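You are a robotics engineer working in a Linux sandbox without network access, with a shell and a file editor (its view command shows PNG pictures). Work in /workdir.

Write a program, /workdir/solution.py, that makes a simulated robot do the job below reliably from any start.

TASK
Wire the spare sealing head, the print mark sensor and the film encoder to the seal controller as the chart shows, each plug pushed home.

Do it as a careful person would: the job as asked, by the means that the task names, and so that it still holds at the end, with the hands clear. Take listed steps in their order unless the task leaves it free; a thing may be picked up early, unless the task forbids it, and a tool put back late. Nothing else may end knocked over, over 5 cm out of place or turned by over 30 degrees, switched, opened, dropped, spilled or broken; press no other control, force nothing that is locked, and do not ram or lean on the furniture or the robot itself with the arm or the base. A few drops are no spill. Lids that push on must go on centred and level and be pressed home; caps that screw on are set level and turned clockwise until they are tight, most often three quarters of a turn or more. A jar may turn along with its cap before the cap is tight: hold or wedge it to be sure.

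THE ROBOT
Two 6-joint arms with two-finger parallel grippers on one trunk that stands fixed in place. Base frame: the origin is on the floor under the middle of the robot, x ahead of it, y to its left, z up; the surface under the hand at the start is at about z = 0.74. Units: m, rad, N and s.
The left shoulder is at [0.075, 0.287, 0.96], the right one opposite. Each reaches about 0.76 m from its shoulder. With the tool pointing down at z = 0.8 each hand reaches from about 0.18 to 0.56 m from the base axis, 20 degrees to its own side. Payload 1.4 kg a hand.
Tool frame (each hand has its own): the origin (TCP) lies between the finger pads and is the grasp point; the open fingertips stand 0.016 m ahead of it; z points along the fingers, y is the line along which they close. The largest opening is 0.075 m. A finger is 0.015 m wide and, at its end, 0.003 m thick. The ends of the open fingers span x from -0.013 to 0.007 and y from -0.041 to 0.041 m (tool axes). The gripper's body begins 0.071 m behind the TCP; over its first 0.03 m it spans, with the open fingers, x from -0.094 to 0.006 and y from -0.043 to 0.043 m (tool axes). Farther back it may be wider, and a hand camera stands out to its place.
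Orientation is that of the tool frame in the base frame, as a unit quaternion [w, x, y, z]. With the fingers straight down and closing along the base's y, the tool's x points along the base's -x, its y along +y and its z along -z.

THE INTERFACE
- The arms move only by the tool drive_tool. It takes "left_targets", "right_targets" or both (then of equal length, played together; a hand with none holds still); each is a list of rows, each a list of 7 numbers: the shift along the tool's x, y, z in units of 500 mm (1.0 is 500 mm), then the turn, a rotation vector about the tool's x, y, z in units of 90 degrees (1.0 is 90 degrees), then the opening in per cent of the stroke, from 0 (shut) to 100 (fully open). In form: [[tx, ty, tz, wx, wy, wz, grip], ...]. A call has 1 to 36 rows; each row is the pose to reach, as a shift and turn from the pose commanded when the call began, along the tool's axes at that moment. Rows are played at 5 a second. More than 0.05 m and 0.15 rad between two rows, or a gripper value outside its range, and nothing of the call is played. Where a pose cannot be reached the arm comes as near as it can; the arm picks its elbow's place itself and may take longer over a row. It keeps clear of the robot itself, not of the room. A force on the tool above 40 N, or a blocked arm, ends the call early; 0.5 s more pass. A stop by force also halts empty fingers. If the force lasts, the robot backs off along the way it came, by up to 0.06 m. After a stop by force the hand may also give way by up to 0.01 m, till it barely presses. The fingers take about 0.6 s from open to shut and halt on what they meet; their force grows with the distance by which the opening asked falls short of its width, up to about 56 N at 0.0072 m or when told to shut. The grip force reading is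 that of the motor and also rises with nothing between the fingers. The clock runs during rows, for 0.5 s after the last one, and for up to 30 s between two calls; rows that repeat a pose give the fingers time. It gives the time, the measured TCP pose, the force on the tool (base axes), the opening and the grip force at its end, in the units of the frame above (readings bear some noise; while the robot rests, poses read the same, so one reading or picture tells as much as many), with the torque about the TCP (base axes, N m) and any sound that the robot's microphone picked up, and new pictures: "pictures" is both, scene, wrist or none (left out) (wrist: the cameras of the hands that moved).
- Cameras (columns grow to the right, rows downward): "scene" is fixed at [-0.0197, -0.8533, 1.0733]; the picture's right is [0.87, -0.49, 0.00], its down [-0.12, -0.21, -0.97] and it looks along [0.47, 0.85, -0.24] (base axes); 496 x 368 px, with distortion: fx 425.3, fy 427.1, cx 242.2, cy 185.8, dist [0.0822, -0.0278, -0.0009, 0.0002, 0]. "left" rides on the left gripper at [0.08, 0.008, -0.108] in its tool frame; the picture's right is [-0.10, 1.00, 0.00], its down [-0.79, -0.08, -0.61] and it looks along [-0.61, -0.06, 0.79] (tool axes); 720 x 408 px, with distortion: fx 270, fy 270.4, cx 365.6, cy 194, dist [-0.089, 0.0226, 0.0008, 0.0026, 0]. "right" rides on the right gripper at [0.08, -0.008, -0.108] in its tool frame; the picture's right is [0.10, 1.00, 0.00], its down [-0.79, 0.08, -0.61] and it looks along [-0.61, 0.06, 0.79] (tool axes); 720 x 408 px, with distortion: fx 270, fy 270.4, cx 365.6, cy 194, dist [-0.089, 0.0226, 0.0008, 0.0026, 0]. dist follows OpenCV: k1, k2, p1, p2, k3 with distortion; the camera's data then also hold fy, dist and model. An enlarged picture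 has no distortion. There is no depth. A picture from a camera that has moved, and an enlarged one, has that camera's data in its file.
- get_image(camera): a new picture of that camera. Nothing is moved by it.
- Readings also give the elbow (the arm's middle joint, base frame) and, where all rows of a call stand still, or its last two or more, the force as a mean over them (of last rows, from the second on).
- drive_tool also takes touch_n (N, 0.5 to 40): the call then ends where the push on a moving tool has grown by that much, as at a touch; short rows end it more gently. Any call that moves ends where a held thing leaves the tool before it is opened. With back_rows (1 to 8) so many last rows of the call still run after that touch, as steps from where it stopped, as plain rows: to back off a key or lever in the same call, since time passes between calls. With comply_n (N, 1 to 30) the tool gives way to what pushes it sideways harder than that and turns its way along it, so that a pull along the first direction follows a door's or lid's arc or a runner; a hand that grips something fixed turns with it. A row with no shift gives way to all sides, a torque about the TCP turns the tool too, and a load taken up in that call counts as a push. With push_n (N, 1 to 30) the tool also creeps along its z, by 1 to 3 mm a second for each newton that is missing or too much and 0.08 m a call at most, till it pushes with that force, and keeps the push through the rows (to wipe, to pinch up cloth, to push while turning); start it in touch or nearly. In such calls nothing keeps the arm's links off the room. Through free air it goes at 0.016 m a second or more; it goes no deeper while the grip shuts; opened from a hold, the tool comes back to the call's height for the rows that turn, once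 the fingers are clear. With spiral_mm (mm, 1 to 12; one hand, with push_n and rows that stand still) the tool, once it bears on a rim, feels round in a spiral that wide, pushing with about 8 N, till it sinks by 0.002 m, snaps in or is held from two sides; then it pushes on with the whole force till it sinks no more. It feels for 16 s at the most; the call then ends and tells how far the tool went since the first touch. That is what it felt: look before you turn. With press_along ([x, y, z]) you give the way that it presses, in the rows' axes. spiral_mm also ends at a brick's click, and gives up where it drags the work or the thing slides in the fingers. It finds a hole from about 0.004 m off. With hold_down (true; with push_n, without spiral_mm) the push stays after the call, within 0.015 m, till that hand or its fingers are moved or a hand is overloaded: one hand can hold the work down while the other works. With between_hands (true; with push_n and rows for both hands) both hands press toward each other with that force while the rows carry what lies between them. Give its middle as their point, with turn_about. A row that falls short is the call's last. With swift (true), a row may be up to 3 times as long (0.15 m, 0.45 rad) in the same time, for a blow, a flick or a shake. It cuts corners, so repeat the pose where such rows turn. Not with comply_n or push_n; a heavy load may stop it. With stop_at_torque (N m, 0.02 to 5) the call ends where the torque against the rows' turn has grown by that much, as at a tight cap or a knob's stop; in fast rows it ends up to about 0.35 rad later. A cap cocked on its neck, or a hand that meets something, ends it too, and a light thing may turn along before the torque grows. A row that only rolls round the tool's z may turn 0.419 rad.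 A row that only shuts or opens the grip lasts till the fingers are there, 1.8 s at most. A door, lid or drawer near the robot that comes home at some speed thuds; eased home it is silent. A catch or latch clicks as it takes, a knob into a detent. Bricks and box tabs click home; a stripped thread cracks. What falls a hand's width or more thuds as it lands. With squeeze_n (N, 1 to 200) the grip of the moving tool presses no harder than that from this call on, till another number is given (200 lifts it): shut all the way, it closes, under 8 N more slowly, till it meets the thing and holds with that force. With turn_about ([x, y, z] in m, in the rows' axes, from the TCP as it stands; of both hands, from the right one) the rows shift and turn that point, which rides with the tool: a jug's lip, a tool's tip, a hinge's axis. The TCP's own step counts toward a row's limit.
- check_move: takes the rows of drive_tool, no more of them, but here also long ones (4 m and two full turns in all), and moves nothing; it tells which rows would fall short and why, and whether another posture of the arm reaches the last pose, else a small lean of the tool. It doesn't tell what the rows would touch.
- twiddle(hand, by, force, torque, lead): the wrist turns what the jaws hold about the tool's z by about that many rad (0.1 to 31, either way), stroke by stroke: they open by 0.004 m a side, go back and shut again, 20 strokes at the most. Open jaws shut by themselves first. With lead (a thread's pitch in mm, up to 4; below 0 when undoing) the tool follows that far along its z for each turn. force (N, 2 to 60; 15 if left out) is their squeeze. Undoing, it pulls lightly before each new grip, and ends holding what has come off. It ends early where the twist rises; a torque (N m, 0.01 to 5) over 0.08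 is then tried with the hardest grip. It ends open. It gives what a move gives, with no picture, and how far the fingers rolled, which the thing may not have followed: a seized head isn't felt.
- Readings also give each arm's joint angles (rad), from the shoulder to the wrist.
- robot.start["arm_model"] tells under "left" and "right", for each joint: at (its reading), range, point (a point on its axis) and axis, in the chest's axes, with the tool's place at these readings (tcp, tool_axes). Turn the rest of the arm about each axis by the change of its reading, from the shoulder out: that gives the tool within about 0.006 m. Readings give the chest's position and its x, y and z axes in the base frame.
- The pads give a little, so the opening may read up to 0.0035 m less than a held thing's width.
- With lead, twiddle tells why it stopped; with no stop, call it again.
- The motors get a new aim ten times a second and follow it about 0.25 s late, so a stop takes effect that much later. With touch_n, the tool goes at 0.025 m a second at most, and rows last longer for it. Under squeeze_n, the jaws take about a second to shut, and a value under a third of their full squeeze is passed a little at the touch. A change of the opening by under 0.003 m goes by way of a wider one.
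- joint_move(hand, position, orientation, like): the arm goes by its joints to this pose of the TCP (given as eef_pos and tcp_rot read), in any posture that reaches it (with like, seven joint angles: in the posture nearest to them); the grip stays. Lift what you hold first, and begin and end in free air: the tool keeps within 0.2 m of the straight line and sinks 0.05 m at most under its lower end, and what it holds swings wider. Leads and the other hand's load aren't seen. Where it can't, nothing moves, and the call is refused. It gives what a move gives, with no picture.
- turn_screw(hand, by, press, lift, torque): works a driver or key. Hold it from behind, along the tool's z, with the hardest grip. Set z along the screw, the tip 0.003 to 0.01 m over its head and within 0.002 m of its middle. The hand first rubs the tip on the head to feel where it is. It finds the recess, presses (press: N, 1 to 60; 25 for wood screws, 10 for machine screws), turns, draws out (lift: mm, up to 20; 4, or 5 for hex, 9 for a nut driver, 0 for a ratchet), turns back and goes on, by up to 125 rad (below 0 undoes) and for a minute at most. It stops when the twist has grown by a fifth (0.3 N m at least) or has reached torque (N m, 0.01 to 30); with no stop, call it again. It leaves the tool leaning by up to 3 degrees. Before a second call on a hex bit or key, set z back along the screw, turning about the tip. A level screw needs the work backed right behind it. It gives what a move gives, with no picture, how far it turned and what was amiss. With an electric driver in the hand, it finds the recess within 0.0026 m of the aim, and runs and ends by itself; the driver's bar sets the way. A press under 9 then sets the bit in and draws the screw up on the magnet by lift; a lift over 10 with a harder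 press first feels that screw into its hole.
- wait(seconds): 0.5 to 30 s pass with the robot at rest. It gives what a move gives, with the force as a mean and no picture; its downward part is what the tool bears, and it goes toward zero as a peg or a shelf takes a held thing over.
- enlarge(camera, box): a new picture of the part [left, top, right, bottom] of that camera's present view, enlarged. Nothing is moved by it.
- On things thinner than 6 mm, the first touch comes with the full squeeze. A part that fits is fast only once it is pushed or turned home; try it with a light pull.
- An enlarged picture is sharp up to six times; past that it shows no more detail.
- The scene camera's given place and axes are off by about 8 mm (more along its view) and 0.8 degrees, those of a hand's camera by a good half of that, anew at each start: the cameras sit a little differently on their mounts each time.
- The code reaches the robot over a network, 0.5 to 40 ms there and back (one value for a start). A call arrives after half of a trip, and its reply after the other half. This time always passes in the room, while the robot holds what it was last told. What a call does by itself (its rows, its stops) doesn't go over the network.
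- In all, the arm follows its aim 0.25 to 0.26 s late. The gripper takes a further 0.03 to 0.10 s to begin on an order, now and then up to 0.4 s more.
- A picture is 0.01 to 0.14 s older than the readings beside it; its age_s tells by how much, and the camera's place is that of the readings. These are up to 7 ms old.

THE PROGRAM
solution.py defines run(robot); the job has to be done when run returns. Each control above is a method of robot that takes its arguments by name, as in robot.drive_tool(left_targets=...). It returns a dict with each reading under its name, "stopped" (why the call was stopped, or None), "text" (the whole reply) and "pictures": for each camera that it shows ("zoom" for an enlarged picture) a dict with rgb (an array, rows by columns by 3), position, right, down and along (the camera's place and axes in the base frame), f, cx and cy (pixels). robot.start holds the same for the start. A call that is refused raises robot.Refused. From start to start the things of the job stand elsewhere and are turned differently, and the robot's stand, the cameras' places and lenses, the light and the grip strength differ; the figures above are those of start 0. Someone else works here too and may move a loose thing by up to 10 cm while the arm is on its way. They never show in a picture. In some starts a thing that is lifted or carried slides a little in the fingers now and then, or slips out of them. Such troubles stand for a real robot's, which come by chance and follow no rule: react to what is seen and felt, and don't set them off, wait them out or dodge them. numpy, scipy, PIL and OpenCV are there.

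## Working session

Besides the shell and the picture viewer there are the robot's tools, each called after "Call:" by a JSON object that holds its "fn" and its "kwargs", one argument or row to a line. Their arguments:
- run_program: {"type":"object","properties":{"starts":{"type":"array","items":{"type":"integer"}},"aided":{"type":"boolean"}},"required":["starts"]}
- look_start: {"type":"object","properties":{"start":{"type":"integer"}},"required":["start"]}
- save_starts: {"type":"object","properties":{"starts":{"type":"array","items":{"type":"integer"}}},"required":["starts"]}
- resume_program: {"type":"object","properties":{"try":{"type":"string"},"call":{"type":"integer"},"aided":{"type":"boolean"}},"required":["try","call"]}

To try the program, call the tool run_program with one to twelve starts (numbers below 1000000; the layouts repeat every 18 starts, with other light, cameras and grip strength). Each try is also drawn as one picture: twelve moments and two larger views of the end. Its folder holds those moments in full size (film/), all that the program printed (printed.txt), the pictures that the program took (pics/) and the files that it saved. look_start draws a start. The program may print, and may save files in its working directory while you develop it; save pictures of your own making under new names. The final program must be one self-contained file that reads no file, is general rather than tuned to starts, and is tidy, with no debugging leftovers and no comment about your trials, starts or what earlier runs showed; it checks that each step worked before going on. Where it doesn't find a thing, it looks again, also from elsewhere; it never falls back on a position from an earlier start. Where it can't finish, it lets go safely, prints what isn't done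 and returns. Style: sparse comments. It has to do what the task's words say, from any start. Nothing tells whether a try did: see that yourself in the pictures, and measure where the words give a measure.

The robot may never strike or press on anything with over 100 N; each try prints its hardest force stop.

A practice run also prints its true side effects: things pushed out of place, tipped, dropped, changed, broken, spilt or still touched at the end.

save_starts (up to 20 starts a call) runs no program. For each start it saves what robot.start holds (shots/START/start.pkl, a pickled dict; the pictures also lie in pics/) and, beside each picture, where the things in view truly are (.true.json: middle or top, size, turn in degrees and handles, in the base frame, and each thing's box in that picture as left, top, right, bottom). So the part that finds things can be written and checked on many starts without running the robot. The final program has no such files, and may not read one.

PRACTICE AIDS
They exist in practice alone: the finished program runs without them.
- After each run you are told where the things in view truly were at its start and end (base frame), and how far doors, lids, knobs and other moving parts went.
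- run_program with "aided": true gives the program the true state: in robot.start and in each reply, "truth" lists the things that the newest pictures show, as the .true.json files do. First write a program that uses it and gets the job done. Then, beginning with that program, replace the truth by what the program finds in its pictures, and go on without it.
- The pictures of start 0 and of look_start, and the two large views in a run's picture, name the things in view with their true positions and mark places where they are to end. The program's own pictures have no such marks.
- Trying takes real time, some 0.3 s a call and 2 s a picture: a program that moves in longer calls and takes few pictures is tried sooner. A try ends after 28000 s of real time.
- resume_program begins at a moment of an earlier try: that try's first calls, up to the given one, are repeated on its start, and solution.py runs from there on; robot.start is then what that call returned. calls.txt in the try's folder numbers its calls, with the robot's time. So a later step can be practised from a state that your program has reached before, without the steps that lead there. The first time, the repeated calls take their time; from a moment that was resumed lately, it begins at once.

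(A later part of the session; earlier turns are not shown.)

```bash
cd /workdir; ls; ls dev; cat dev/final.sh; wc -l dev/s*.py solution.py
```

```text
__pycache__
dev
dev_016
dev_018
dev_022
my
pics
runs
shots
solution.py
start0
base.py
build.sh
cal0.pkl
d_log.py
d_test.py
d_tug.py
e1.py
e2.py
e3.py
e4.py
e5.py
e6.py
e7.py
e8.py
e9.py
e_common.py
ed.py
est0.pkl
est1.pkl
est10.pkl
est11.pkl
est12.pkl
est13.pkl
est14.pkl
est15.pkl
est16.pkl
est17.pkl
est2.pkl
est3.pkl
est4.pkl
est5.pkl
est6.pkl
est7.pkl
est8.pkl
est9.pkl
final.sh
lib.py
mont.py
mount0.pkl
mount1.pkl
mount10.pkl
mount11.pkl
mount12.pkl
mount13.pkl
mount14.pkl
mount15.pkl
mount16.pkl
mount17.pkl
mount2.pkl
mount3.pkl
mount4.pkl
mount5.pkl
mount6.pkl
mount7.pkl
mount8.pkl
mount9.pkl
pv.py
rec_017_start0.pkl
rec_017_start2.pkl
rec_017_start9.pkl
rect.py
rep.py
replay.py
rig0.pkl
rig1.pkl
s0_geom.py
s1_shot.py
s2_rig.py
s3_kin.py
s4_fingers.py
s5_plug.py
s6_hand.py
s7_grip.py
s8_job.py
s9_run.py
stats.py
t1.py
t10.py
t11.py
t12.py
t13.py
t14.py
t15.py
t16.py
t17.py
t18.py
t19.py
t2.py
t20.py
t21.py
t22.py
t23.py
t24.py
t25.py
t26.py
t27.py
t28.py
t29.py
t3.py
t30.py
t31.py
t32.py
t33.py
t4.py
t5.py
t6.py
t7.py
t8.py
t9.py
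tr.sh
#!/bin/bash
cd /workdir/dev; cat s[0-9]_*.py | grep -v -E '^\s*log\(' > ../solution.py; python -m py_compile ../solution.py && wc -l ../solution.py
python - <<'P'
import ast,builtins,collections
src=open('/workdir/solution.py').read(); T=ast.parse(src)
loads=collections.Counter(n.id for n in ast.walk(T) if isinstance(n,ast.Name) and isinstance(n.ctx,ast.Load))
attrs=collections.Counter(n.attr for n in ast.walk(T) if isinstance(n,ast.Attribute) and isinstance(n.ctx,ast.Load))
defined=set(dir(builtins))
for n in ast.walk(T):
    if isinstance(n,(ast.FunctionDef,ast.ClassDef)):
        defined.add(n.name)
        if not loads[n.name] and not attrs[n.name] and n.name not in('run','__init__'): print('unused def',n.name)
    if isinstance(n,ast.alias):
        defined.add(n.asname or n.name)
        if not loads[n.asname or n.name]: print('unused import',n.name)
    if isinstance(n,ast.arg): defined.add(n.arg)
    if isinstance(n,ast.ExceptHandler) and n.name: defined.add(n.name)
    if isinstance(n,ast.Name) and isinstance(n.ctx,ast.Store):
        defined.add(n.id)
        if not loads[n.id] and n.id!='_': print('unused name',n.id,n.lineno)
    if isinstance(n,ast.Attribute) and isinstance(n.ctx,ast.Store) and not attrs[n.attr]: print('unused attr',n.attr)
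    if isinstance(n,ast.FunctionDef):
        L={m.id for m in ast.walk(n) if isinstance(m,ast.Name) and isinstance(m.ctx,ast.Load)}
        S={m.id for m in ast.walk(n) if isinstance(m,ast.Name) and isinstance(m.ctx,ast.Store)}|{a.arg for a in n.args.args}
        if S-L-{'_','self'}: print('unused in',n.name,S-L-{'_','self'})
print('undefined',[k for k in loads if k not in defined])
print('long lines',[(i+1,len(l)) for i,l in enumerate(src.split('\n')) if len(l)>125])
P
    81 dev/s0_geom.py
    84 dev/s1_shot.py
    96 dev/s2_rig.py
    46 dev/s3_kin.py
    70 dev/s4_fingers.py
   187 dev/s5_plug.py
   243 dev/s6_hand.py
   167 dev/s7_grip.py
   520 dev/s8_job.py
    15 dev/s9_run.py
    22 dev/stats.py
  1550 solution.py
  3081 total
```

```bash
cd /workdir/dev; cat s8_job.py s9_run.py
```

```text
# ---------------------------------------------------------------- the job

SIDES = {"green": 1, "red": 1, "yellow": -1, "blue": -1}
SOCKETS = ([(colour, DEVICES["controller"]["sockets"][colour]) for colour in SIDES] +
           [(colour, DEVICES[name]["sockets"][colour])
            for colour, name in zip(SIDES, ("head", "head", "sensor", "encoder"))])
# Places of a hand in the rig's frame: x, y to its own side, z, and the tilt in degrees.
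VIEWS = ((-0.21, 0.23, 0.225, 8), (-0.12, 0.11, 0.15, 3), (-0.14, 0.4, 0.15, 3))
ASIDE = (-0.19, 0.56, 0.19, 10)
RELEASE = 0.013
STIFFNESS = np.array([80, 80, 80, 12, 12, 12])


class Job:
    def __init__(self, robot):
        self.robot, self.estimate = robot, Estimate()
        self.hands = {hand.side: hand for hand in (Hand(robot, name, self.estimate) for name in HANDS)}
        self.seated, self.plugs, self.overviews = self.estimate.seated, [], {}
        self.tries, self.pinched, self.drawn_out = Counter(), set(), set()
        self.tried_grips = defaultdict(set)

    def in_rig(self, point):
        return apply(inv(self.estimate.rig()), point)

    def outward(self, plug):
        return SIDES[plug.colour] * self.in_rig(middle(plug))[1]

    def back(self, plug):
        return -self.in_rig(middle(plug))[0]

    def lying(self, colour, back, y, yaw):
        """The pose of a plug on the table, by its middle in the rig's frame."""
        length, _, height, _ = PLUGS[colour]
        return self.estimate.rig() @ flat(-back, y, (height / 2 - SOCKET_Z) * MM, yaw) @ pose((length / 2 * MM, 0, 0))

    # ------------------------------------------------------------ finding things

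    def prepare(self, hand):
        """Finds the camera's place on the hand, its colour cast, and the rig."""
        wides, zooms, mount = [hand.robot.start["pictures"][hand.name]], [], None
        for x, y, z, tilt in ((0.36, 0.17, 0.98, -8), (0.377, 0.13, 0.937, 35), (0.33, 0.06, 0.93, 30),
                              (0.35, 0.22, 0.95, 40), (0.3, 0.15, 0.92, 20)):
            hand.go(pose((x, y * hand.side, z), leaning(tilt * DEG)))
            wides.append(hand.robot.get_image(camera=hand.name)["pictures"][hand.name])
            if mount is None:
                zooms.append(hand.robot.enlarge(camera=hand.name, box=[245, 100, 485, 236])["pictures"]["zoom"])
            if len(wides) == 2:
                table = np.median(wides[-1]["rgb"][30:150, 120:600], (0, 1)) + 1
                hand.gains = table.mean() / table
                continue
            if mount is None:
                brightest = [Shot(dict(shots[-1], rgb=np.max([s["rgb"] for s in shots], 0))) for shots in (wides, zooms)]
                mount = find_mount(*brightest, hand.given, hand.width)
            if mount is not None:
                hand.mount = mount
                wide = hand.shot(wides[-1])
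                if hand.seek_rig(wide):
                    hand.sight_rig([wide, hand.zoom(wide, apply(hand.rig_seen(), (0, 0.1 * hand.side, 0)), 2)])
                    return True
        return False

    def retire(self, hand, view=VIEWS[0]):
        x, y, z, tilt = view
        target = hand.within_reach(self.estimate.rig() @ pose((x, y * hand.side, z), leaning(tilt * DEG)))
        if np.linalg.norm(target[:3, 3] - hand.tool()[:3, 3]) > 0.03:
            hand.go(target)

    def retire_both(self):
        for hand in sorted(self.hands.values(), key=lambda hand: hand.side * self.in_rig(hand.tool()[:3, 3])[1]):
            self.retire(hand)

    def survey(self):
        """Finds the loose plugs, from further places while some are missing."""
        wanted = {colour: 2 - sum(c == colour for c, _ in self.seated) for colour in COLOURS}
        sightings, self.plugs = [], []
        self.retire_both()
        for view in VIEWS:
            for hand in self.hands.values():
                self.retire(hand, view)
                shot = hand.look()
                hand.sight_rig([shot])
                if view == VIEWS[0]:
                    self.overviews[hand] = shot
                for colour in (colour for colour in COLOURS if wanted[colour]):
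                    for likeness, T in lying_plugs(shot, colour, self.estimate.rig()):
                        distance = np.linalg.norm(T[:3, 3] - shot.camera[:3, 3])
                        sightings.append((likeness - 0.3 * distance, likeness, Plug(colour, T, shot)))
                self.retire(hand)
            self.plugs, doubtful = [], False
            for _, likeness, plug in sorted(sightings, key=lambda sighting: -sighting[0]):
                gaps = [np.linalg.norm(middle(other) - middle(plug)) for other in self.ends(plug.colour)]
                if len(gaps) < wanted[plug.colour] and min(gaps, default=1) > 0.03:
                    self.plugs.append(plug)
                    doubtful |= likeness < 0.6
            log("survey", " ".join("%s(%d,%d,%d)" % (p.colour[0], *(self.in_rig(middle(p))[:2] * [-1e3, 1e3]), heading(p.pose) / DEG) for p in self.plugs), "doubt" * int(doubtful))
            if len(self.plugs) == sum(wanted.values()) and not doubtful:
                return

    def look_closely(self, hand, plug):
        wide = hand.look()
        hand.sight_rig([wide])
        near = [T for _, T in lying_plugs(wide, plug.colour, self.estimate.rig())
                if np.linalg.norm(T[:3, 3] - plug.pose[:3, 3]) < 0.12]
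        guesses = [inv(wide.camera) @ T for T in near + [plug.pose]]
        guesses += [pose(share * guesses[0][:3, 3]) @ guesses[0] for share in (-0.15, 0.15)]
        for guess in guesses:
            seen, agreed = fit_plug(wide, plug.colour, guess, (5, 5, 3, 4, 4, 6))
            if agreed > 0.3:
                close = hand.zoom(wide, apply(seen, (-0.016, 0, 0)), 4)
                seen, agreed = fit_plug(close, plug.colour, seen, (5, 5, 5, 4, 4, 6))
                log("  close %.2f" % agreed, len(near), fmt(inv(plug.pose) @ wide.camera @ seen))
                if agreed > 0.38:
                    T, half = wide.camera @ seen, PLUGS[plug.colour][0] / 2 * MM
                    return Plug(plug.colour, flat(*apply(T, (-half, 0, 0)), heading(T)) @ pose((half, 0, 0)), wide)
        raise Setback("the plug is not where it was seen")

    def sight_held(self, hand, spread=(1, 0.5, 1, 0.6, 2, 0.6)):
        """Measures the held plug and the faces in the same pictures; tells whether the faces were seen."""
        wide = hand.look()
        close = hand.zoom(wide, apply(hand.held, (-0.005, 0, 0.003)), 3)
        seen, agreed = fit_plug(close, hand.colour, hand.held, spread)
        if agreed < 0.4:
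            wider = fit_plug(close, hand.colour, seen, (5, 1.5, 4, 3, 12, 3))
            seen, agreed = max((seen, agreed), wider, key=lambda fit: fit[1])
        if agreed < 0.25:
            raise Setback("the plug is not seen in the fingers")
        log("    held %.2f" % agreed, fmt(inv(hand.held) @ seen), end="")
        hand.held = seen
        return hand.sight_rig([wide, close])

    # ------------------------------------------------------------ taking and laying down

    def plan(self, plug, goals, upright, hand):
        def allowed(grip):
            return ((grip.upright or not upright) and (grip.high or plug.colour not in self.pinched) and
                    (hand, grip.angles) not in self.tried_grips[plug.colour])
        return best_grip(hand, plug, self.plugs, fixed_boxes(self.seated), goals, allowed)

    def choose_hand(self, plug, goals, upright, hand=None):
        """The cost, grip and hand for a plug: the given hand, or that of the lead's side, unless the other does better."""
        margin, hand = (1.5, hand) if hand else (0.5, self.hands[SIDES[plug.colour]])
        other = self.hands[-hand.side]
        cost, grip = self.plan(plug, goals, upright, hand)
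        if cost > margin and other.held is None:
            other_cost, other_grip = self.plan(plug, goals, upright, other)
            if other_cost + margin < cost:
                return other_cost, other_grip, other
        return cost, grip, hand

    def hover(self, plug, goals, upright):
        """Brings a hand over a plug and settles the grip from there; gives the hand, the grip and the plug as seen."""
        cost, grip, hand = self.choose_hand(plug, goals, upright)
        limit = min(5.5 + 3 * self.tries["tug", plug.colour], NO_GRIP)
        for look in range(4):
            if cost >= limit:
                raise Cramped(plug)
            if hand.side != SIDES[plug.colour] or self.outward(plug) < 0:
                self.retire(self.hands[-hand.side], ASIDE)
            hand.opening, aimed, looking = grip.opening, plug.pose @ grip.tool, hand
            self.tried_grips[plug.colour].add((hand, grip.angles))
            hand.go(raised(aimed, 0.09), raised(aimed, 0.03))
            self.tried_grips[plug.colour].remove((hand, grip.angles))
            before, plug = plug, self.look_closely(hand, plug)
            if look == 0 or np.linalg.norm(middle(plug) - middle(before)) > 0.012:
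                cost, grip, hand = self.choose_hand(plug, goals, upright, hand)
                log("  grip %.1f" % cost, hand.name, desc(grip))
            if cost < limit and hand is looking:
                shift, turn = np.split(untwist(inv(aimed) @ plug.pose @ grip.tool), 2)
                if np.linalg.norm(shift) < 0.02 and np.linalg.norm(turn) < 20 * DEG:
                    return hand, grip, plug
            looking.go(raised(aimed, 0.09))
            if hand is not looking:
                self.retire(looking)
        raise Setback("the plug does not lie still")

    def pick(self, plug, goals, upright):
        hand, grip, plug = self.hover(plug, goals, upright)
        tool, hand.opening = plug.pose @ grip.tool, grip.opening
        self.tried_grips[plug.colour].add((hand, grip.angles))
        hand.go(raised(tool, 0.025), tool, step=0.012)
        miss = tool[:3, 3] - hand.tool()[:3, 3]
        log("  down miss", (miss * 1e3).round(1))
        if np.linalg.norm(miss) > 0.0025:
            with suppress(Setback):
                hand.correct(tool)
        hand.set_fingers(0)
        spare = hand.width - PLUGS[plug.colour][1] * MM
        log("  width %.1f" % (spare * 1e3))
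        self.pinched.discard(plug.colour)
        if spare > 0.0012:
            self.pinched.add(plug.colour)
        if not -0.0045 < spare <= 0.0012:
            hand.set_fingers(grip.opening)
            raise Setback("the fingers did not close on the plug alone")
        hand.colour, hand.held = plug.colour, inv(grip.square @ hand.camera_on_tool())
        self.withdraw(hand)
        lifted = raised(hand.tool(), 0.045)
        hand.go(lifted, self.backed_off(lifted))
        self.tried_grips[plug.colour].clear()
        return hand

    def backed_off(self, tool):
        """The pose moved far enough from the faces for turning."""
        return pose(self.estimate.rig()[:3, 0] * min(0, -0.085 - self.in_rig(tool[:3, 3])[0])) @ tool

    def let_go(self, hand):
        hand.set_fingers(hand.width + RELEASE)
        hand.held = None
        hand.go(raised(hand.tool(), 0.09))

    def laying(self, hand, goals):
        """The tool's pose for laying the held plug down at the best of the goals."""
        if not goals:
            raise Setback("there is no place to lay the plug")
        tool = best_goal(hand, hand.hold(), goals)[1] @ hand.hold()
        lowest = apply(tool, gripper_points(round(hand.width + RELEASE, 3)))[:, 2].min()
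        return raised(tool, max(0.001, TABLE + 0.002 - lowest))

    def lay(self, hand, goals):
        tool = self.laying(hand, goals)
        hand.go(raised(tool, 0.04), raised(tool, 0.01), tool, step=0.03)
        self.let_go(hand)

    def free_places(self, colour, T):
        """Uncluttered places near a plug where it is easy to take, as (cost, pose)."""
        shot = self.overviews[self.hands[SIDES[colour]]]
        mask, (x, y, _) = leads_in(shot), self.in_rig(T[:3, 3])
        patch = np.array(list(product(np.linspace(-0.04, 0.012, 9), np.linspace(-0.03, 0.03, 13), [0])))
        places = []
        for back, step, turn in product((0.08, 0.11, 0.14, 0.17), (-0.08, -0.04, 0, 0.04, 0.08), range(-90, 91, 30)):
            yaw = wrap(heading(T) + turn * DEG)
            place = self.lying(colour, back, np.clip(y + step, -0.52, 0.52), yaw)
            if clearance(self.in_rig(apply(place, patch)), fixed_boxes(self.seated)) > 0.012:
                places.append((10 * np.hypot(x + back, step) + abs(turn) / 120 + shortfall(-abs(yaw), -60 * DEG, 40 * DEG) +
                               10 * crowding(shot, mask, apply(place, patch)), place))
        return places

    def shift(self, plug, goals):
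        self.lay(self.pick(plug, goals, upright=False), goals)

    def tug(self, plug):
        """Pulls a cramped plug toward the open table by its cable."""
        self.tries["tug", plug.colour] += 1
        hand, options = self.hands[SIDES[plug.colour] if self.outward(plug) > -0.1 else -SIDES[plug.colour]], []
        away = self.estimate.rig()[:3, 0] * np.clip(self.back(plug) - 0.11, -0.07, 0.07)
        for rank, piece in enumerate(cable_pieces(plug)):
            pull = pose(away - 0.03 * piece.pose[:3, 0])
            cost, grip = best_grip(hand, piece, self.plugs, fixed_boxes(self.seated), [(0, pull @ piece.pose)],
                                   lambda grip: not grip.high)
            if grip is not None:
                options.append((cost + rank / 2, piece.pose @ grip.tool, grip.opening, pull))
                log("  tug", rank, "%.1f" % cost, desc(grip), (self.in_rig(piece.pose[:3, 3]) * 1e3).round())
        if not options:
            raise Setback("there is no room to take the cable")
        _, tool, opening, pull = min(options, key=lambda option: option[0])
        self.retire(self.hands[-hand.side], ASIDE)
        hand.opening = opening
        hand.go(raised(tool, 0.09), raised(tool, 0.03))
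        hand.sight_rig([hand.look()])
        hand.go(raised(tool, 0.025), tool, step=0.012)
        for depth in (0.001, 0.004, 0.007):
            hand.correct(raised(tool, -depth))
            hand.set_fingers(0)
            log("  cable width %.1f" % (hand.width * 1e3), ((tool[:3, 3] - hand.tool()[:3, 3]) * 1e3).round(1))
            if hand.width > 0.0007:
                with suppress(Setback):
                    hand.go(raised(tool, 0.008), pull @ raised(tool, 0.008), step=0.015)
                break
            hand.set_fingers(opening)
        self.let_go(hand)

    def roll_over(self, hand):
        """Lets go of the held plug so steeply that it comes to lie on its next side, by turns to the left and right."""
        self.tries["roll"] += 1
        roll = pose(turn=rot(((-1) ** self.tries["roll"] * 62 * DEG, 0, 0)))
        points = apply(roll @ hand.hold(), gripper_points(round(hand.width + RELEASE, 3)))
        places = [(cost, place @ roll) for cost, place in self.free_places(hand.colour, hand.camera() @ hand.held)
                  if clearance(self.in_rig(apply(place, points)), fixed_boxes(self.seated)) > 0.02]
        self.lay(hand, places)

    def places_aside(self, plug):
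        """Places far out on its own side for an outer plug, beside the other lead of that side."""
        side = SIDES[plug.colour]
        beside = [p for p in self.plugs if SIDES[p.colour] == side and p.colour != plug.colour]
        other = max(beside, key=self.outward, default=plug)
        lane = 0.085 if self.back(plug) < self.back(other) else 0.16
        if self.outward(other) > 0.45:
            lane = 0.085 if self.back(other) > 0.12 else 0.16
        return [(abs(yaw - 70) / 40, self.lying(plug.colour, lane, side * 0.535, side * yaw * DEG))
                for yaw in (70, 90, 110, 130)]

    def draw_out(self, *plugs):
        """Pulls leads out to their own sides by their outer plugs, one to a hand, so that they cannot interlock."""
        goals = [self.places_aside(plug) for plug in plugs]
        hands = [self.pick(plug, places, upright=False) for plug, places in zip(plugs, goals)]
        for hand, places in zip(hands, goals):
            hand.go(raised(self.laying(hand, places), 0.04), step=0.025)
        for hand, places in zip(hands, goals):
            self.lay(hand, places)
            self.drawn_out.add(hand.colour)

    # ------------------------------------------------------------ plugging in

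    def tool_for(self, hand, y, depth):
        """The tool's pose with the held plug's pins that deep in the socket."""
        return self.estimate.socket(y) @ pose((depth - PLUGS[hand.colour][3] * MM, 0, 0)) @ hand.hold()

    def tip(self, hand, y=0):
        """Where the pins' tip is in a socket's frame: its depth, and how far it is off sideways and upward."""
        return apply(inv(self.estimate.socket(y)) @ hand.camera() @ hand.held, (PLUGS[hand.colour][3] * MM, 0, 0))

    def sight_tip(self, hand, y):
        if not self.sight_held(hand):
            raise Setback("the socket is not seen")
        log(" rig", "tip", (self.tip(hand, y) * 1e3).round(1), (rotvec((inv(self.estimate.socket(y)) @ hand.camera() @ hand.held)[:3, :3]) / DEG).round(1))
        return self.tip(hand, y)

    def check_hold(self, hand, y):
        """The fingers must let the plug go home, and the camera must stay off the table."""
        tool = self.tool_for(hand, y, PLUGS[hand.colour][3] * MM)
        points = apply(tool, gripper_points(round(hand.width, 3)))
        room = clearance(self.in_rig(points), fixed_boxes(self.seated))
        log("  hold", fmt(hand.hold() @ pose(turn=leaning(30 * DEG).T)), "room %.1f" % (room * 1e3))
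        if room < 0.001 or hand.hold()[2, 3] > 0.0225 or hand.reading_for(tool)[2] < 3 * DEG:
            raise Setback("the plug sits badly in the fingers")

    def line_up(self, hand, y, aside):
        """Brings the pins before their holes; the joints stick and slip, so each aim takes a few nudges."""
        def there(tip, within):
            return -0.007 < tip[0] and np.linalg.norm((tip - aside)[1:]) < within

        for _ in range(5):
            for gap in (0.006, 0.004, 0.004, 0.0035, 0.0035):
                hand.correct(pose(self.estimate.rig()[:3, :3] @ aside) @ self.tool_for(hand, y, -gap))
                if there(self.tip(hand, y), 0.0007):
                    break
            if there(self.sight_tip(hand, y), 0.001):
                return
        if np.linalg.norm(self.tip(hand, y)) > 0.02:
            raise Setback("the plug cannot be brought before its socket")

    def press(self, hand, line, forces, ahead=0.001):
        """Pushes along the sockets' axis through the reading `line`.

        The joints are soft, so each is commanded ahead by what its share of the force bends it.
        """
        way = self.estimate.rig()[:3, 0]
        q = hand.chain.solve(pose(way * ((hand.read[:3, 3] - line[:3, 3]) @ way + ahead)) @ line, hand.q)[0]
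        T, points, axes = hand.chain.forward(q)
        bend = np.cross(axes, (T @ inv(hand.hold()))[:3, 3] - points) @ way / STIFFNESS
        hand.follow([hand.chain.forward(q + force * bend)[0] for force in forces], turn=0.06, rest=0)
        log("    press", forces, "tip %.1f" % (self.tip(hand)[0] * 1e3), "snap" * hand.snapped)
        if not hand.holds():
            raise Setback("the plug left the fingers")

    def push_home(self, hand, y):
        pins, line = PLUGS[hand.colour][3] * MM, hand.reading_for(self.tool_for(hand, y, 0))[0]
        hand.snapped = False
        hand.follow([pose(self.estimate.rig()[:3, 0] * (0.003 - self.tip(hand)[0])) @ hand.command], rest=0)
        for force in (3.5, 6, 9):
            self.press(hand, line, [force])
        if self.tip(hand)[0] < 0.004:
            return False
        for force in (20, 24, 28):
            self.press(hand, line, [12, force, force, force, 0])
            short = pins - self.sight_tip(hand, y)[0]
            if short < 0.0035 and hand.snapped or short < 0.002 and force > 20:
                return True
            if short > 0.008:
                break
        return False

    def withdraw(self, hand):
        """Draws the held plug straight back until its pins are clear of the faces."""
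        line = hand.read
        for force in (0, 5, 10, 15):
            if self.tip(hand)[0] > -0.003:
                self.press(hand, line, [-force], ahead=-0.012)

    def plug_in(self, hand, y):
        self.sight_held(hand, (3, 1.5, 3, 3, 7, 3))
        self.check_hold(hand, y)
        before = self.tool_for(hand, y, -0.015)
        hand.go(self.backed_off(raised(before, 0.03)), raised(before, 0.005), before)
        for aside in np.array([(0, 0, 0), (0, 0.4, 0.6), (0, -0.5, -0.5)]) * MM:
            self.sight_tip(hand, y)
            self.check_hold(hand, y)
            self.line_up(hand, y, aside)
            if self.push_home(hand, y):
                self.seated.append((hand.colour, y))
                return self.let_go(hand)
            hand.follow([hand.read], rest=0)
            self.withdraw(hand)
            hand.go(self.tool_for(hand, y, -0.015))
        raise Setback("the plug does not go in")

    def connect(self, plug, y):
        goals = [(0, self.estimate.socket(y))]
        if self.choose_hand(plug, goals, upright=True)[0] > 5:
            return self.shift(plug, self.free_places(plug.colour, plug.pose))
        hand = self.pick(plug, goals, upright=True)
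        # Only the blue plug has a flat connector, and on its side it is a millimetre narrower.
        if plug.colour == "blue" and hand.width < 0.01445:
            return self.roll_over(hand)
        self.plug_in(hand, y)

    def recover(self, hand):
        """Lays down what the hand holds, and lifts it clear."""
        if hand.holds():
            with suppress(Setback):
                self.withdraw(hand)
                hand.go(self.backed_off(hand.tool()))
                self.lay(hand, self.free_places(hand.colour, hand.camera() @ hand.held))
        if hand.holds():
            lowest = apply(hand.tool(), gripper_points(round(hand.width, 3)))[:, 2].min()
            hand.follow([raised(hand.read, min(0, TABLE + 0.006 - lowest))], touch_n=15)
        if hand.held is not None:
            hand.set_fingers(hand.width + RELEASE)
            hand.held = None
        if hand.tool()[2, 3] < TABLE + 0.1:
            with suppress(Setback):
                hand.go(raised(hand.tool(), TABLE + 0.11 - hand.tool()[2, 3]))

    # ------------------------------------------------------------ the order of work

    def attempt(self, method, *arguments):
        try:
            return method(*arguments)
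        except (Setback, self.robot.Refused, np.linalg.LinAlgError) as setback:
            print(f"Setback: {setback}.")
            for hand in self.hands.values():
                self.recover(hand)
            if isinstance(setback, Cramped):
                self.attempt(self.tug, setback.plug)

    def ends(self, colour):
        """A lead's loose plugs, the inner one first."""
        return sorted((plug for plug in self.plugs if plug.colour == colour), key=self.outward)

    def parting_steps(self):
        """The left leads are wired first, so a right one that lies over them would be caught in their loops."""
        whole = [colour for colour in SIDES if len(self.ends(colour)) == 2 and self.outward(self.ends(colour)[1]) > 0.1]
        if not whole:
            return
        shades = plan_view(self.overviews.values(), self.estimate.rig())
        for left, right in product(whole, whole):
            if SIDES[left] > SIDES[right] and lies_over(shades, self.estimate.rig(), self.ends(right), self.ends(left)):
                yield (left, right), self.draw_out, self.ends(right)[1], self.ends(left)[1]

    def wiring_steps(self, side):
        """What is left to do for a side's two leads: drawing out, the controller's ends, the devices' ends."""
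        steps = []
        for colour in (colour for colour in SIDES if SIDES[colour] == side and self.ends(colour)):
            inner, outer = self.ends(colour)[0], self.ends(colour)[-1]
            near, far = (y for c, y in SOCKETS if c == colour)
            loose = colour not in self.drawn_out | set(dict(self.seated)) and -0.1 < self.outward(outer) < 0.49
            hemmed_in = any(SIDES[c] != side for c, _ in self.seated) or self.back(outer) < 0.07
            stages = ((loose and hemmed_in, -self.outward(outer), (colour, self.draw_out, outer)),
                      ((colour, near) not in self.seated, self.back(inner), (near, self.connect, inner, near)),
                      ((colour, far) not in self.seated, abs(far), (far, self.connect, outer, far)))
            covered = False
            for stage, (needed, rank, step) in enumerate(stages):
                if needed:
                    covered |= is_covered(step[2])
                    steps.append(((covered, stage, rank), step))
        return [step for _, step in sorted(steps, key=lambda entry: entry[0])]

    def next_step(self):
        """The first step that has not been tried too often, as a method and its arguments."""
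        steps = [step for step in self.parting_steps() if self.tries[step[0]] < 2]
        steps += [*self.wiring_steps(1), *self.wiring_steps(-1)]
        for limit, (name, *step) in product((3, 6), steps):
            if self.tries[name] < limit:
                self.tries[name] += 1
                log("STEP", step[0].__name__, name, "t=%d" % self.robot.t)
                return step

    def inspect(self):
        """Looks at every socket anew; gives the plugs that sit in theirs but are not home."""
        unfinished = []
        self.retire_both()
        for side, places in ((1, (295, 225)), (1, (105, 35)), (-1, (-35, -105)), (-1, (-212, -314.7))):
            hand = self.hands[side]
            self.retire(self.hands[-side])
            hand.go(self.estimate.socket(np.mean(places)) @ pose((-0.03, 0, 0.1), leaning(25 * DEG)))
            wide = hand.look()
            for colour, y in (socket for socket in SOCKETS if socket[1] in places):
                close = hand.zoom(wide, apply(hand.rig_seen(), (-0.01, y * MM, 0.005)), 3)
                hand.sight_rig([wide, close])
                home = inv(hand.camera()) @ self.estimate.socket(y)
                seen, agreed = fit_plug(close, colour, home, (5, 0.7, 0.7, 2, 2, 2))
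                short = -(inv(home) @ seen)[0, 3]
                log("inspect", colour, y, "%.2f" % agreed, fmt(inv(home) @ seen))
                if (colour, y) in self.seated:
                    self.seated.remove((colour, y))
                if agreed > 0.3 and short < 0.003:
                    self.seated.append((colour, y))
                elif agreed > 0.3:
                    unfinished.append((Plug(colour, hand.camera() @ seen, wide), y))
        return unfinished

    def work(self):
        for hand in self.hands.values():
            if not any(self.attempt(self.prepare, hand) for _ in range(2)):
                return print("The devices were not found.")
        for _ in range(3):
            while len(self.seated) < len(SOCKETS):
                self.attempt(self.survey)
                step = self.next_step()
                if step is None:
                    break
                self.attempt(*step)
            unfinished = self.attempt(self.inspect)
            if unfinished == [] and len(self.seated) == len(SOCKETS):
                break
            for plug, y in unfinished or []:
                self.attempt(self.connect, plug, y)
        self.attempt(self.retire_both)


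def run(robot):
    job = Job(robot)
    try:
        job.work()
    except Exception as error:
        print(f"Stopped: {error!r}")
        for hand in job.hands.values():
            with suppress(robot.Refused):
                job.recover(hand)
    for name, device in DEVICES.items():
        for colour, y in device["sockets"].items():
            if (colour, y) not in job.seated:
                print(f"Not done: the {colour} plug is not home in the {name}.")
```

```bash
cd /workdir; ls runs | tail -30; ls runs/022_start1207; cat runs/022_start1207/printed.txt | head -50; cat dev/stats.py; cat dev/tr.sh; cat dev/d_log.py
```

```text
019_start15
019_start2
019_start8
020_start13
020_start14
020_start17
020_start2
020_start8
021_start108
021_start20
021_start26
021_start33
021_start42
021_start58
021_start63
021_start79
021_start84
021_start95
022_start1207
022_start153
022_start156
022_start169
022_start184
022_start2307
022_start3412
022_start4511
022_start5611
022_start6710
022_start7810
022_start8909
calls.txt
film
film.png
log.pkl
pics
printed.txt
solution.py
trace.txt
Setback: the plug does not go in.
seated 8 steps 12 t 558 real 1579
import glob,re,sys,numpy as np,collections
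rows=[]
for f in sorted(sum((glob.glob(f'/workdir/runs/{p}_*/trace.txt') for p in sys.argv[1:]),[])):
    t=open(f).read()
    for blk in re.split(r'(?=#\d+ STEP)',t)[1:]:
        if 'STEP connect' not in blk.split('\n')[0] or 'press' not in blk: continue
        blk=blk.split('inspect')[0]
        h=re.search(r'hold \[\s*(\S+)\s+(\S+)\s+([-\d.]+)\s*\].*room (\S+)',blk)
        w=blk.split('\n')[0]; y=re.search(r'(-?[\d.]+),?\)? t=',w).group(1)
        c={'105':'g','225':'g','35':'r','295':'r','-35':'b','-314.7':'b'}.get(y,'y')
        last=None; ent=[]
        for l in blk.split('\n'):
            m=re.search(r'rig \d+ tip \[\s*(\S+)\s+(\S+)\s+([-\d.]+)\s*\]',l)
            if m: last=[float(v) for v in m.groups()]
            m=re.search(r'press \[9\] tip (\S+)',l)
            if m: ent.append((last,float(m.group(1))))
        n=[int(v) for v in re.findall(r'^#(\d+)',blk,re.M)]
        rows.append((f.split('/')[3],c,ent,len(re.findall(r'press \[12',blk)),n[-1]-n[0],float(h.group(1)),float(h.group(3)),float(h.group(4))))
for c in 'grby':
    R=[r for r in rows if r[1]==c]; E=[e for r in R for e in r[2]]
    print(c,len(R),'entries',len(E),'failed',sum(e[1]<4 for e in E),'strokes',collections.Counter(r[3] for r in R).most_common(),'calls',np.percentile([r[4] for r in R],[50,90,100]),'hold x',np.percentile([r[5] for r in R],[0,10,50,90,100]),'z',np.percentile([r[6] for r in R],[0,50,100]),'room',np.percentile([r[7] for r in R],[0,10,50]))
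    print('   failed:',[(r[0][4:],e[0],e[1]) for r in R for e in r[2] if e[1]<4])
#!/bin/bash
sed 's/  */ /g; s/ mm / /g; s/ deg#[0-9]*//; s/ deg//; s/\[ /[/g; s/ \]/]/g; s/held \([0-9.]*\) \[[^]]*\] \[[^]]*\] rig/h\1 rig/' | cut -c1-130


# ---- dev only
import pickle, time
np.set_printoptions(precision=4, suppress=True, linewidth=170)
LOG = []
class Spy:
    def __init__(s, robot):
        s.r = robot; s.start = robot.start; s.Refused = robot.Refused; LOG.append(("start", {}, robot.start)); s.t = 0
    def __getattr__(s, name):
        f = getattr(s.r, name)
        def call(**k):
            o = f(**k); LOG.append((name, k, dict(o, pictures={c: {a: b for a, b in p.items() if a != "rgb"} for c, p in o.get("pictures", {}).items()}))); s.t = o.get("time", s.t)
            return o
        return call
def keep(tag, *things): LOG.append(("keep:" + tag, {}, things))
def dump(): pickle.dump(LOG, open("log.pkl", "wb"))
def fmt(T): 
    x = untwist(T); return "%s mm %s deg" % (np.round(x[:3] * 1e3, 1), np.round(x[3:] / DEG, 1))
import io
OUT = io.StringIO()
def log(*a, **k): print("#%d" % (len(LOG) - 1), *a, **k, file=OUT)
def desc(g):
    if g is None: return None
    R=g.tool[:3,:3]@np.diag([-1.,1,-1]); y,l,t=Rotation.from_matrix(R).as_euler('ZXY',degrees=True); return 'y%d l%d t%d %s%2d'%(round(y),round(l),round(-t),'H' if g.high else ' ',g.opening*1e3)
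_print = print
def print(*a, **k):
    _print(*a, **k)
    if "file" not in k:
        _print("!!", *a, **k, file=OUT)
        if OUT.getvalue().count("!!") == CAP: raise Enough()
CAP = 8
class Enough(Exception): pass
def run(robot):
    robot = Spy(robot); job = Job(robot); t = time.time()
    try:
        job.work()
    except Enough: pass
    finally:
        _print("seated", len(job.seated), "steps", sum(job.tries.values()), "t %d real %d" % (robot.t, time.time() - t))
        open("trace.txt", "w").write(OUT.getvalue()); dump()
```

```bash
cd /workdir/dev; cat s6_hand.py
```

```text
# ---------------------------------------------------------------- a hand and what is known of its errors

# A hand's errors: joint offsets, give under the arm's weight, the camera's turn, and slack that changes with motion.
SLACK = 0.22 * DEG
ERROR_SPREAD = np.r_[np.array([1.5, 1.5, 1.5, 3.5, 3.5, 3.5, 0.15, 0.15, 0.5, 0.4, 0.4, 0.4]) * DEG, [SLACK] * 6]
LOOSE = np.diag([0.02 ** 2] * 3 + [0.1 ** 2] * 3)
STROKE = 0.075


class Setback(Exception):
    """A step did not work out."""


class Cramped(Setback):
    def __init__(self, plug):
        super().__init__("there is no room to take the plug")
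        self.plug = plug


class Estimate:
    """A Kalman filter of the rig's place (x, y, yaw) and both hands' errors."""

    def __init__(self):
        self.x = np.r_[0.5, 0, 0, np.zeros(36)]
        self.P = np.diag(np.r_[0.1, 0.15, 0.3, ERROR_SPREAD, ERROR_SPREAD] ** 2)
        self.seated = []

    def rig(self, x=None):
        x = self.x if x is None else x
        return flat(x[0], x[1], TABLE + SOCKET_Z * MM, x[2])

    def socket(self, y):
        return self.rig() @ pose((0, y * MM, 0))

    def forget_slack(self, part, kept):
        keep = np.ones(len(self.x))
        keep[part.stop - 6:part.stop] = kept
        self.x, self.P = self.x * keep, self.P * np.outer(keep, keep) + np.diag((1 - keep ** 2) * SLACK ** 2)

    def update(self, predict, information, evidence):
        """Takes in a measurement of predict(x) in information form."""
        x, before = self.x.copy(), np.linalg.inv(self.P)
        for _ in range(3):
            y, J = jacobian(predict, x)
            H = before + J.T @ information @ J
            x = x + np.linalg.solve(H, J.T @ (evidence - information @ y) - before @ (x - self.x))
        self.x, self.P = x, np.linalg.inv(H)


class Hand:
    def __init__(self, robot, name, estimate):
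        self.robot, self.name, self.estimate = robot, name, estimate
        self.side = 1 if name == "left" else -1
        self.part = slice(3, 21) if name == "left" else slice(21, 39)
        start = robot.start
        self.chain = Chain(start["arm_model"][name], pose(start["chest position"]))
        self.q = self.chain.at
        self.note(start)
        self.given = self.mount = inv(self.read) @ Shot(start["pictures"][name]).read
        self.command, self.opening, self.gains = self.read, STROKE, 1.0
        self.colour, self.held, self.snapped = None, None, False

    def note(self, reply):
        w, x, y, z = reply[self.name + "_tcp_rot"]
        self.read = pose(reply[self.name + "_eef_pos"], Rotation.from_quat([x, y, z, w]).as_matrix())
        q = np.array(reply[self.name + "_joint angles"])[JOINTS]
        self.estimate.forget_slack(self.part, np.exp(-np.abs(q - self.q) / 0.15))
        self.q, self.width = q, reply[self.name + "_width"]

    def bend(self, q, x=None, slack=1.0):
        """What turns a pose as read at these joint angles into the true one."""
        e = (self.estimate.x if x is None else x)[self.part]
        extra = e[:6] + slack * e[12:]
        extra[1:4] += e[6:9] * self.chain.loads(q)[1:4]
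        return self.chain.forward(q + extra)[0] @ inv(self.chain.forward(q)[0])

    def tool(self, x=None):
        return self.bend(self.q, x) @ self.read

    def camera_on_tool(self, x=None):
        return pose(turn=rot((self.estimate.x if x is None else x)[self.part][9:12])) @ self.mount

    def camera(self, x=None):
        return self.tool(x) @ self.camera_on_tool(x)

    def holds(self):
        return self.held is not None and self.width > PLUGS[self.colour][1] * MM - 0.005

    def hold(self):
        """The tool's pose in the frame of the plug that it holds."""
        return inv(self.camera_on_tool() @ self.held)

    def reading_for(self, target):
        """The reading at which the tool is truly at the target, the joint angles there and their room."""
        q, wanted = self.q, target
        for _ in range(2):
            q, room = self.chain.solve(wanted, q)
            if room < -0.9:
                break
            wanted = inv(self.bend(q, slack=np.exp(-np.abs(q - self.q) / 0.15))) @ target
        return wanted, q, room

    def within_reach(self, target):
        """The target, or a pose a little lower or nearer to the shoulder if the arm cannot take it."""
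        ways = [unit(self.chain.points[1] - target[:3, 3])] + [np.array([0, 0, -1])] * int(target[2, 3] > TABLE + 0.16)
        nearby = (pose(size * way) @ target for size in np.arange(0, 0.07, 0.012) for way in ways)
        return next((T for T in nearby if self.reading_for(T)[2] > 2 * DEG), target)

    # ------------------------------------------------------------ moving

    def drive(self, rows, **options):
        reply = self.robot.drive_tool(**{self.name + "_targets": [[float(v) for v in row] for row in rows]}, **options)
        self.note(reply)
        self.snapped |= "snap" in str(reply.get("heard"))
        return reply

    def row(self, target):
        shift, turn = np.split(untwist(inv(self.command) @ target), 2)
        return [*(shift / 0.5), *(turn / (np.pi / 2)), 100 * min(self.opening / STROKE, 1)]

    def follow(self, poses, step=0.04, turn=0.12, rest=1, **options):
        """Commands the tool along straight lines through poses given as readings; tells what stopped it."""
        path, last = [], self.command
        for target in poses:
            change = untwist(inv(last) @ target)
            count = int(max(np.linalg.norm(change[:3]) / step, np.linalg.norm(change[3:]) / turn)) + 1
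            path += [last @ twist(change * k / count) for k in range(1, count + 1)]
            last = target
        path += [last] * rest
        for first in range(0, len(path), 24):
            piece = path[first:first + 24]
            reply = self.drive([self.row(T) for T in piece], **options)
            shift, turn = np.split(untwist(inv(self.read) @ piece[-1]), 2)
            short = "out of reach" in reply["text"] and (np.linalg.norm(shift) > 0.006 or np.linalg.norm(turn) > 0.03)
            trouble = reply["stopped"] or ("the place is out of reach" if short else None)
            self.command = self.read if trouble else piece[-1]
            if trouble:
                log("   trouble", [l for l in reply["text"].split("\n") if "reach" in l or "stopped" in l])
                break
        return trouble

    def go(self, *targets, **options):
        """Goes through true poses, turning the way that the joints allow."""
        path, q, place = [], self.q, self.command[:3, 3]
        for target in targets:
            wanted, goal, room = self.reading_for(self.within_reach(target))
            shares = np.linspace(0, 1, int(np.abs(goal - q).max() / 0.5) + 2)[1:-1] if room > -0.9 else []
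            path += [pose(place + s * (wanted[:3, 3] - place), self.chain.forward(q + s * (goal - q))[0][:3, :3])
                     for s in shares] + [wanted]
            q, place = goal, wanted[:3, 3]
        trouble = self.follow(path, **options)
        if trouble:
            raise Setback(trouble)

    def correct(self, target):
        """Moves the command by what is missing to a true pose nearby."""
        trouble = self.follow([self.command @ inv(self.read) @ self.reading_for(target)[0]], rest=0)
        if trouble:
            raise Setback(trouble)

    def set_fingers(self, opening):
        self.opening = opening
        self.follow([self.command], rest=3)

    # ------------------------------------------------------------ looking

    def shot(self, picture):
        shot = Shot(picture, self.gains)
        shot.camera = self.camera()
        parts = [apply(inv(self.mount), part) for part in gripper_parts(self.width)]
        plugs = [(colour, inv(shot.camera) @ self.estimate.socket(y)) for colour, y in self.estimate.seated]
        plugs += [(self.colour, self.held)] * (self.held is not None)
        shot.hidden = cover(shot, parts + [apply(T, box_corners(*plug_box(colour))) for colour, T in plugs], 4)
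        return shot

    def look(self):
        picture = self.robot.get_image(camera=self.name)["pictures"][self.name]
        self.read = Shot(picture).read @ inv(self.given)
        return self.shot(picture)

    def zoom(self, wide, point, times):
        """An enlarged picture round a point given in the camera's axes."""
        size = wide.size / times
        corner = np.clip(wide.pixels(np.asarray(point)) - size / 2, 0, wide.size - size)
        box = [int(round(v)) for v in (*corner, *(corner + size))]
        return self.shot(self.robot.enlarge(camera=self.name, box=box)["pictures"]["zoom"])

    def rig_seen(self, x=None):
        return inv(self.camera(x)) @ self.estimate.rig(x)

    def fit_rig(self, shots, guess, prior, reaches, used=True):
        def measure(x, reach):
            T = guess @ twist(x)
            found = [shot.find_edges(apply(T, FACE_POINTS), FACE_WAYS @ T[:3, :3].T, FACE_STEPS, reach, FACE_LEAST)
                     for shot in shots]

            def residuals(x):
                points = apply(guess @ twist(x), FACE_POINTS)
                return np.hstack([np.sum((s.pixels(points) - f[0]) * f[1], 1) for s, f in zip(shots, found)])
            return residuals, np.hstack([np.minimum(f[2] / 0.2, 1) * used for f in found])

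        x, covariance, misses = fit_edges(measure, prior, reaches)
        return x, covariance, np.sum(np.abs(misses) < 0.6), np.sum(np.isfinite(misses))

    def sight_rig(self, shots, guess=None):
        """Corrects the estimate by the socket faces in the pictures; tells how many edge points agreed."""
        self.estimate.forget_slack(self.part, 0.9)
        if guess is None:
            guess = self.rig_seen()
            J = jacobian(lambda x: untwist(inv(guess) @ self.rig_seen(x)), self.estimate.x)[1]
            prior = J @ self.estimate.P @ J.T + np.diag([3e-4 ** 2] * 3 + [1e-3 ** 2] * 3)
        else:
            prior = LOOSE
        best = None
        for reaches in ((3, 2, 2), (7, 5, 3, 2, 2), (12, 9, 6, 4, 3, 2, 2)):
            fit = self.fit_rig(shots, guess, prior, reaches)
            best = fit if best is None or fit[2] > best[2] else best
            if best[2] > 0.85 * best[3]:
                break
        x, covariance, agreed, found = best
        if agreed < max(40, 0.62 * found):
            return 0
        H = np.linalg.inv(covariance)
        self.estimate.update(lambda x: untwist(inv(guess) @ self.rig_seen(x)), H - np.linalg.inv(prior), H @ x)
        for shot in shots:
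            shot.camera = self.camera()
        return agreed

    def seek_rig(self, wide):
        """Finds the rig without a close guess."""
        seen = inv(self.camera())
        matches = [match_face(wide, "controller", seen @ flat(x, 0, TABLE + SOCKET_Z * MM, yaw), 90, 35)
                   for x in 0.25 + 0.19 * 1.05 ** np.arange(14) for yaw in np.arange(-18, 19, 3) * DEG]
        fits = []
        for _, guess in sorted(matches, key=lambda m: -m[0])[:5]:
            for half in (0.15, 0.25, 0.4):
                x, _, agreed, _ = self.fit_rig([wide], guess, LOOSE, (4, 3, 2), np.abs(FACE_POINTS[:, 1]) < half)
                guess = guess @ twist(x)
            fits.append((agreed, guess))
        agreed, guess = max(fits, key=lambda fit: fit[0])
        return agreed > 250 and self.sight_rig([wide], guess) > 0
```

```bash
cd /workdir/runs; for d in 021_* 022_*; do echo -n "$d: "; grep -h "inspect" $d/trace.txt | tail -8 | sed -E 's/.*inspect ([a-z])[a-z]* (\S+) (\S+) \[ *([-0-9.]+).*/\1 \4(\3)/' | tr '\n' ' '; echo; done
```

```text
021_start108: g 0.9(0.82) r -0.1(0.82) g 0.4(0.91) r 0.3(0.88) y -0.2(0.95) b -1.3(0.94) y -0.1(0.93) b 0.1(0.96) 
021_start20: g 0.1(0.82) r -0.8(0.82) g -0.(0.92) r 0.2(0.84) y -0.2(0.95) b -0.1(0.93) y -0.6(0.93) b 1.2(0.95) 
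021_start26: g 0.3(0.83) r -0.2(0.84) g 0.(0.87) r 0.2(0.82) y 0.1(0.95) b 0.4(0.94) y -0.1(0.94) b 0.5(0.95) 
021_start33: g 0.1(0.86) r -0.(0.84) g 0.2(0.89) r -0.3(0.85) y -0.(0.95) b -1.1(0.95) y -0.1(0.93) b 0.6(0.96) 
021_start42: g 0.4(0.83) r -0.(0.83) g 0.1(0.87) r 0.3(0.84) y 0.2(0.95) b 0.3(0.94) y -0.2(0.93) b 0.5(0.94) 
021_start58: g 0.2(0.82) r -0.(0.81) g -0.1(0.89) r -0.(0.90) y -0.2(0.95) b 0.3(0.94) y 0.(0.94) b 0.4(0.94) 
021_start63: g 0.1(0.81) r 0.(0.82) g -0.2(0.90) r 0.(0.88) y -0.2(0.93) b 0.4(0.94) y -0.1(0.93) b 0.5(0.95) 
021_start79: g 0.3(0.85) r -0.1(0.82) g 0.3(0.91) r 0.2(0.86) y 0.1(0.94) b 0.4(0.94) y -0.(0.94) b 0.4(0.95) 
021_start84: g 0.1(0.74) r -0.3(0.83) g 0.(0.92) r 0.(0.88) y -0.1(0.92) b 0.1(0.82) y -0.4(0.90) b 0.4(0.89) 
021_start95: g 0.2(0.86) r -0.1(0.83) g 0.2(0.92) r 0.2(0.87) y 0.1(0.94) b 0.4(0.94) y -0.(0.92) b 0.4(0.94) 
022_start1207: g 0.2(0.82) r -1.4(0.83) g -0.1(0.89) r 0.2(0.84) y 0.1(0.94) b 0.8(0.93) y 0.(0.93) b 0.3(0.95) 
022_start153: g 0.3(0.83) r -0.2(0.83) g 0.3(0.86) r 0.2(0.81) y 0.(0.95) b 0.2(0.89) y -0.2(0.94) b 0.4(0.94) 
022_start156: g 0.2(0.81) r 0.1(0.82) g 0.1(0.87) r 0.3(0.82) y 0.2(0.94) b 0.4(0.87) y -0.3(0.93) b 0.5(0.95) 
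022_start169: g 0.(0.90) r -0.4(0.83) g 0.2(0.88) r 0.2(0.87) y 0.1(0.94) b 0.2(0.94) y -0.6(0.91) b 0.3(0.95) 
022_start184: g 0.2(0.85) r -0.1(0.83) g 0.2(0.93) r 0.2(0.84) y 0.3(0.94) b 0.2(0.94) y 0.4(0.93) b 0.5(0.93) 
022_start2307: g 0.1(0.82) r -0.2(0.83) g 0.1(0.90) r 0.(0.89) y 0.(0.95) b 0.2(0.90) y 0.(0.94) b 0.3(0.89) 
022_start3412: g 0.(0.77) r -0.3(0.81) g -0.3(0.88) r 0.2(0.80) y 0.2(0.92) b 0.4(0.85) y 0.1(0.83) b 0.1(0.91) 
022_start4511: g 0.2(0.81) r -0.(0.83) g 0.2(0.89) r 0.2(0.87) y -0.(0.94) b 0.4(0.93) y -0.1(0.93) b 0.4(0.95) 
022_start5611: g 0.1(0.90) r -0.2(0.83) g 0.5(0.92) r 0.2(0.90) y -0.(0.94) b 0.3(0.88) y 0.2(0.92) b 0.1(0.93) 
022_start6710: g 0.3(0.79) r -0.3(0.83) g 0.7(0.81) r 0.1(0.85) y -0.(0.93) b 0.1(0.94) y -0.1(0.93) b 0.3(0.93) 
022_start7810: g 0.1(0.87) r 0.(0.83) g -0.1(0.88) r 0.3(0.86) y -0.1(0.95) b 0.1(0.93) y -0.5(0.93) b 0.6(0.95) 
022_start8909: g 0.1(0.78) r -1.5(0.82) g -0.(0.86) r 0.5(0.88) y 0.(0.95) b 0.3(0.92) y -0.1(0.94) b 0.3(0.95) 
```

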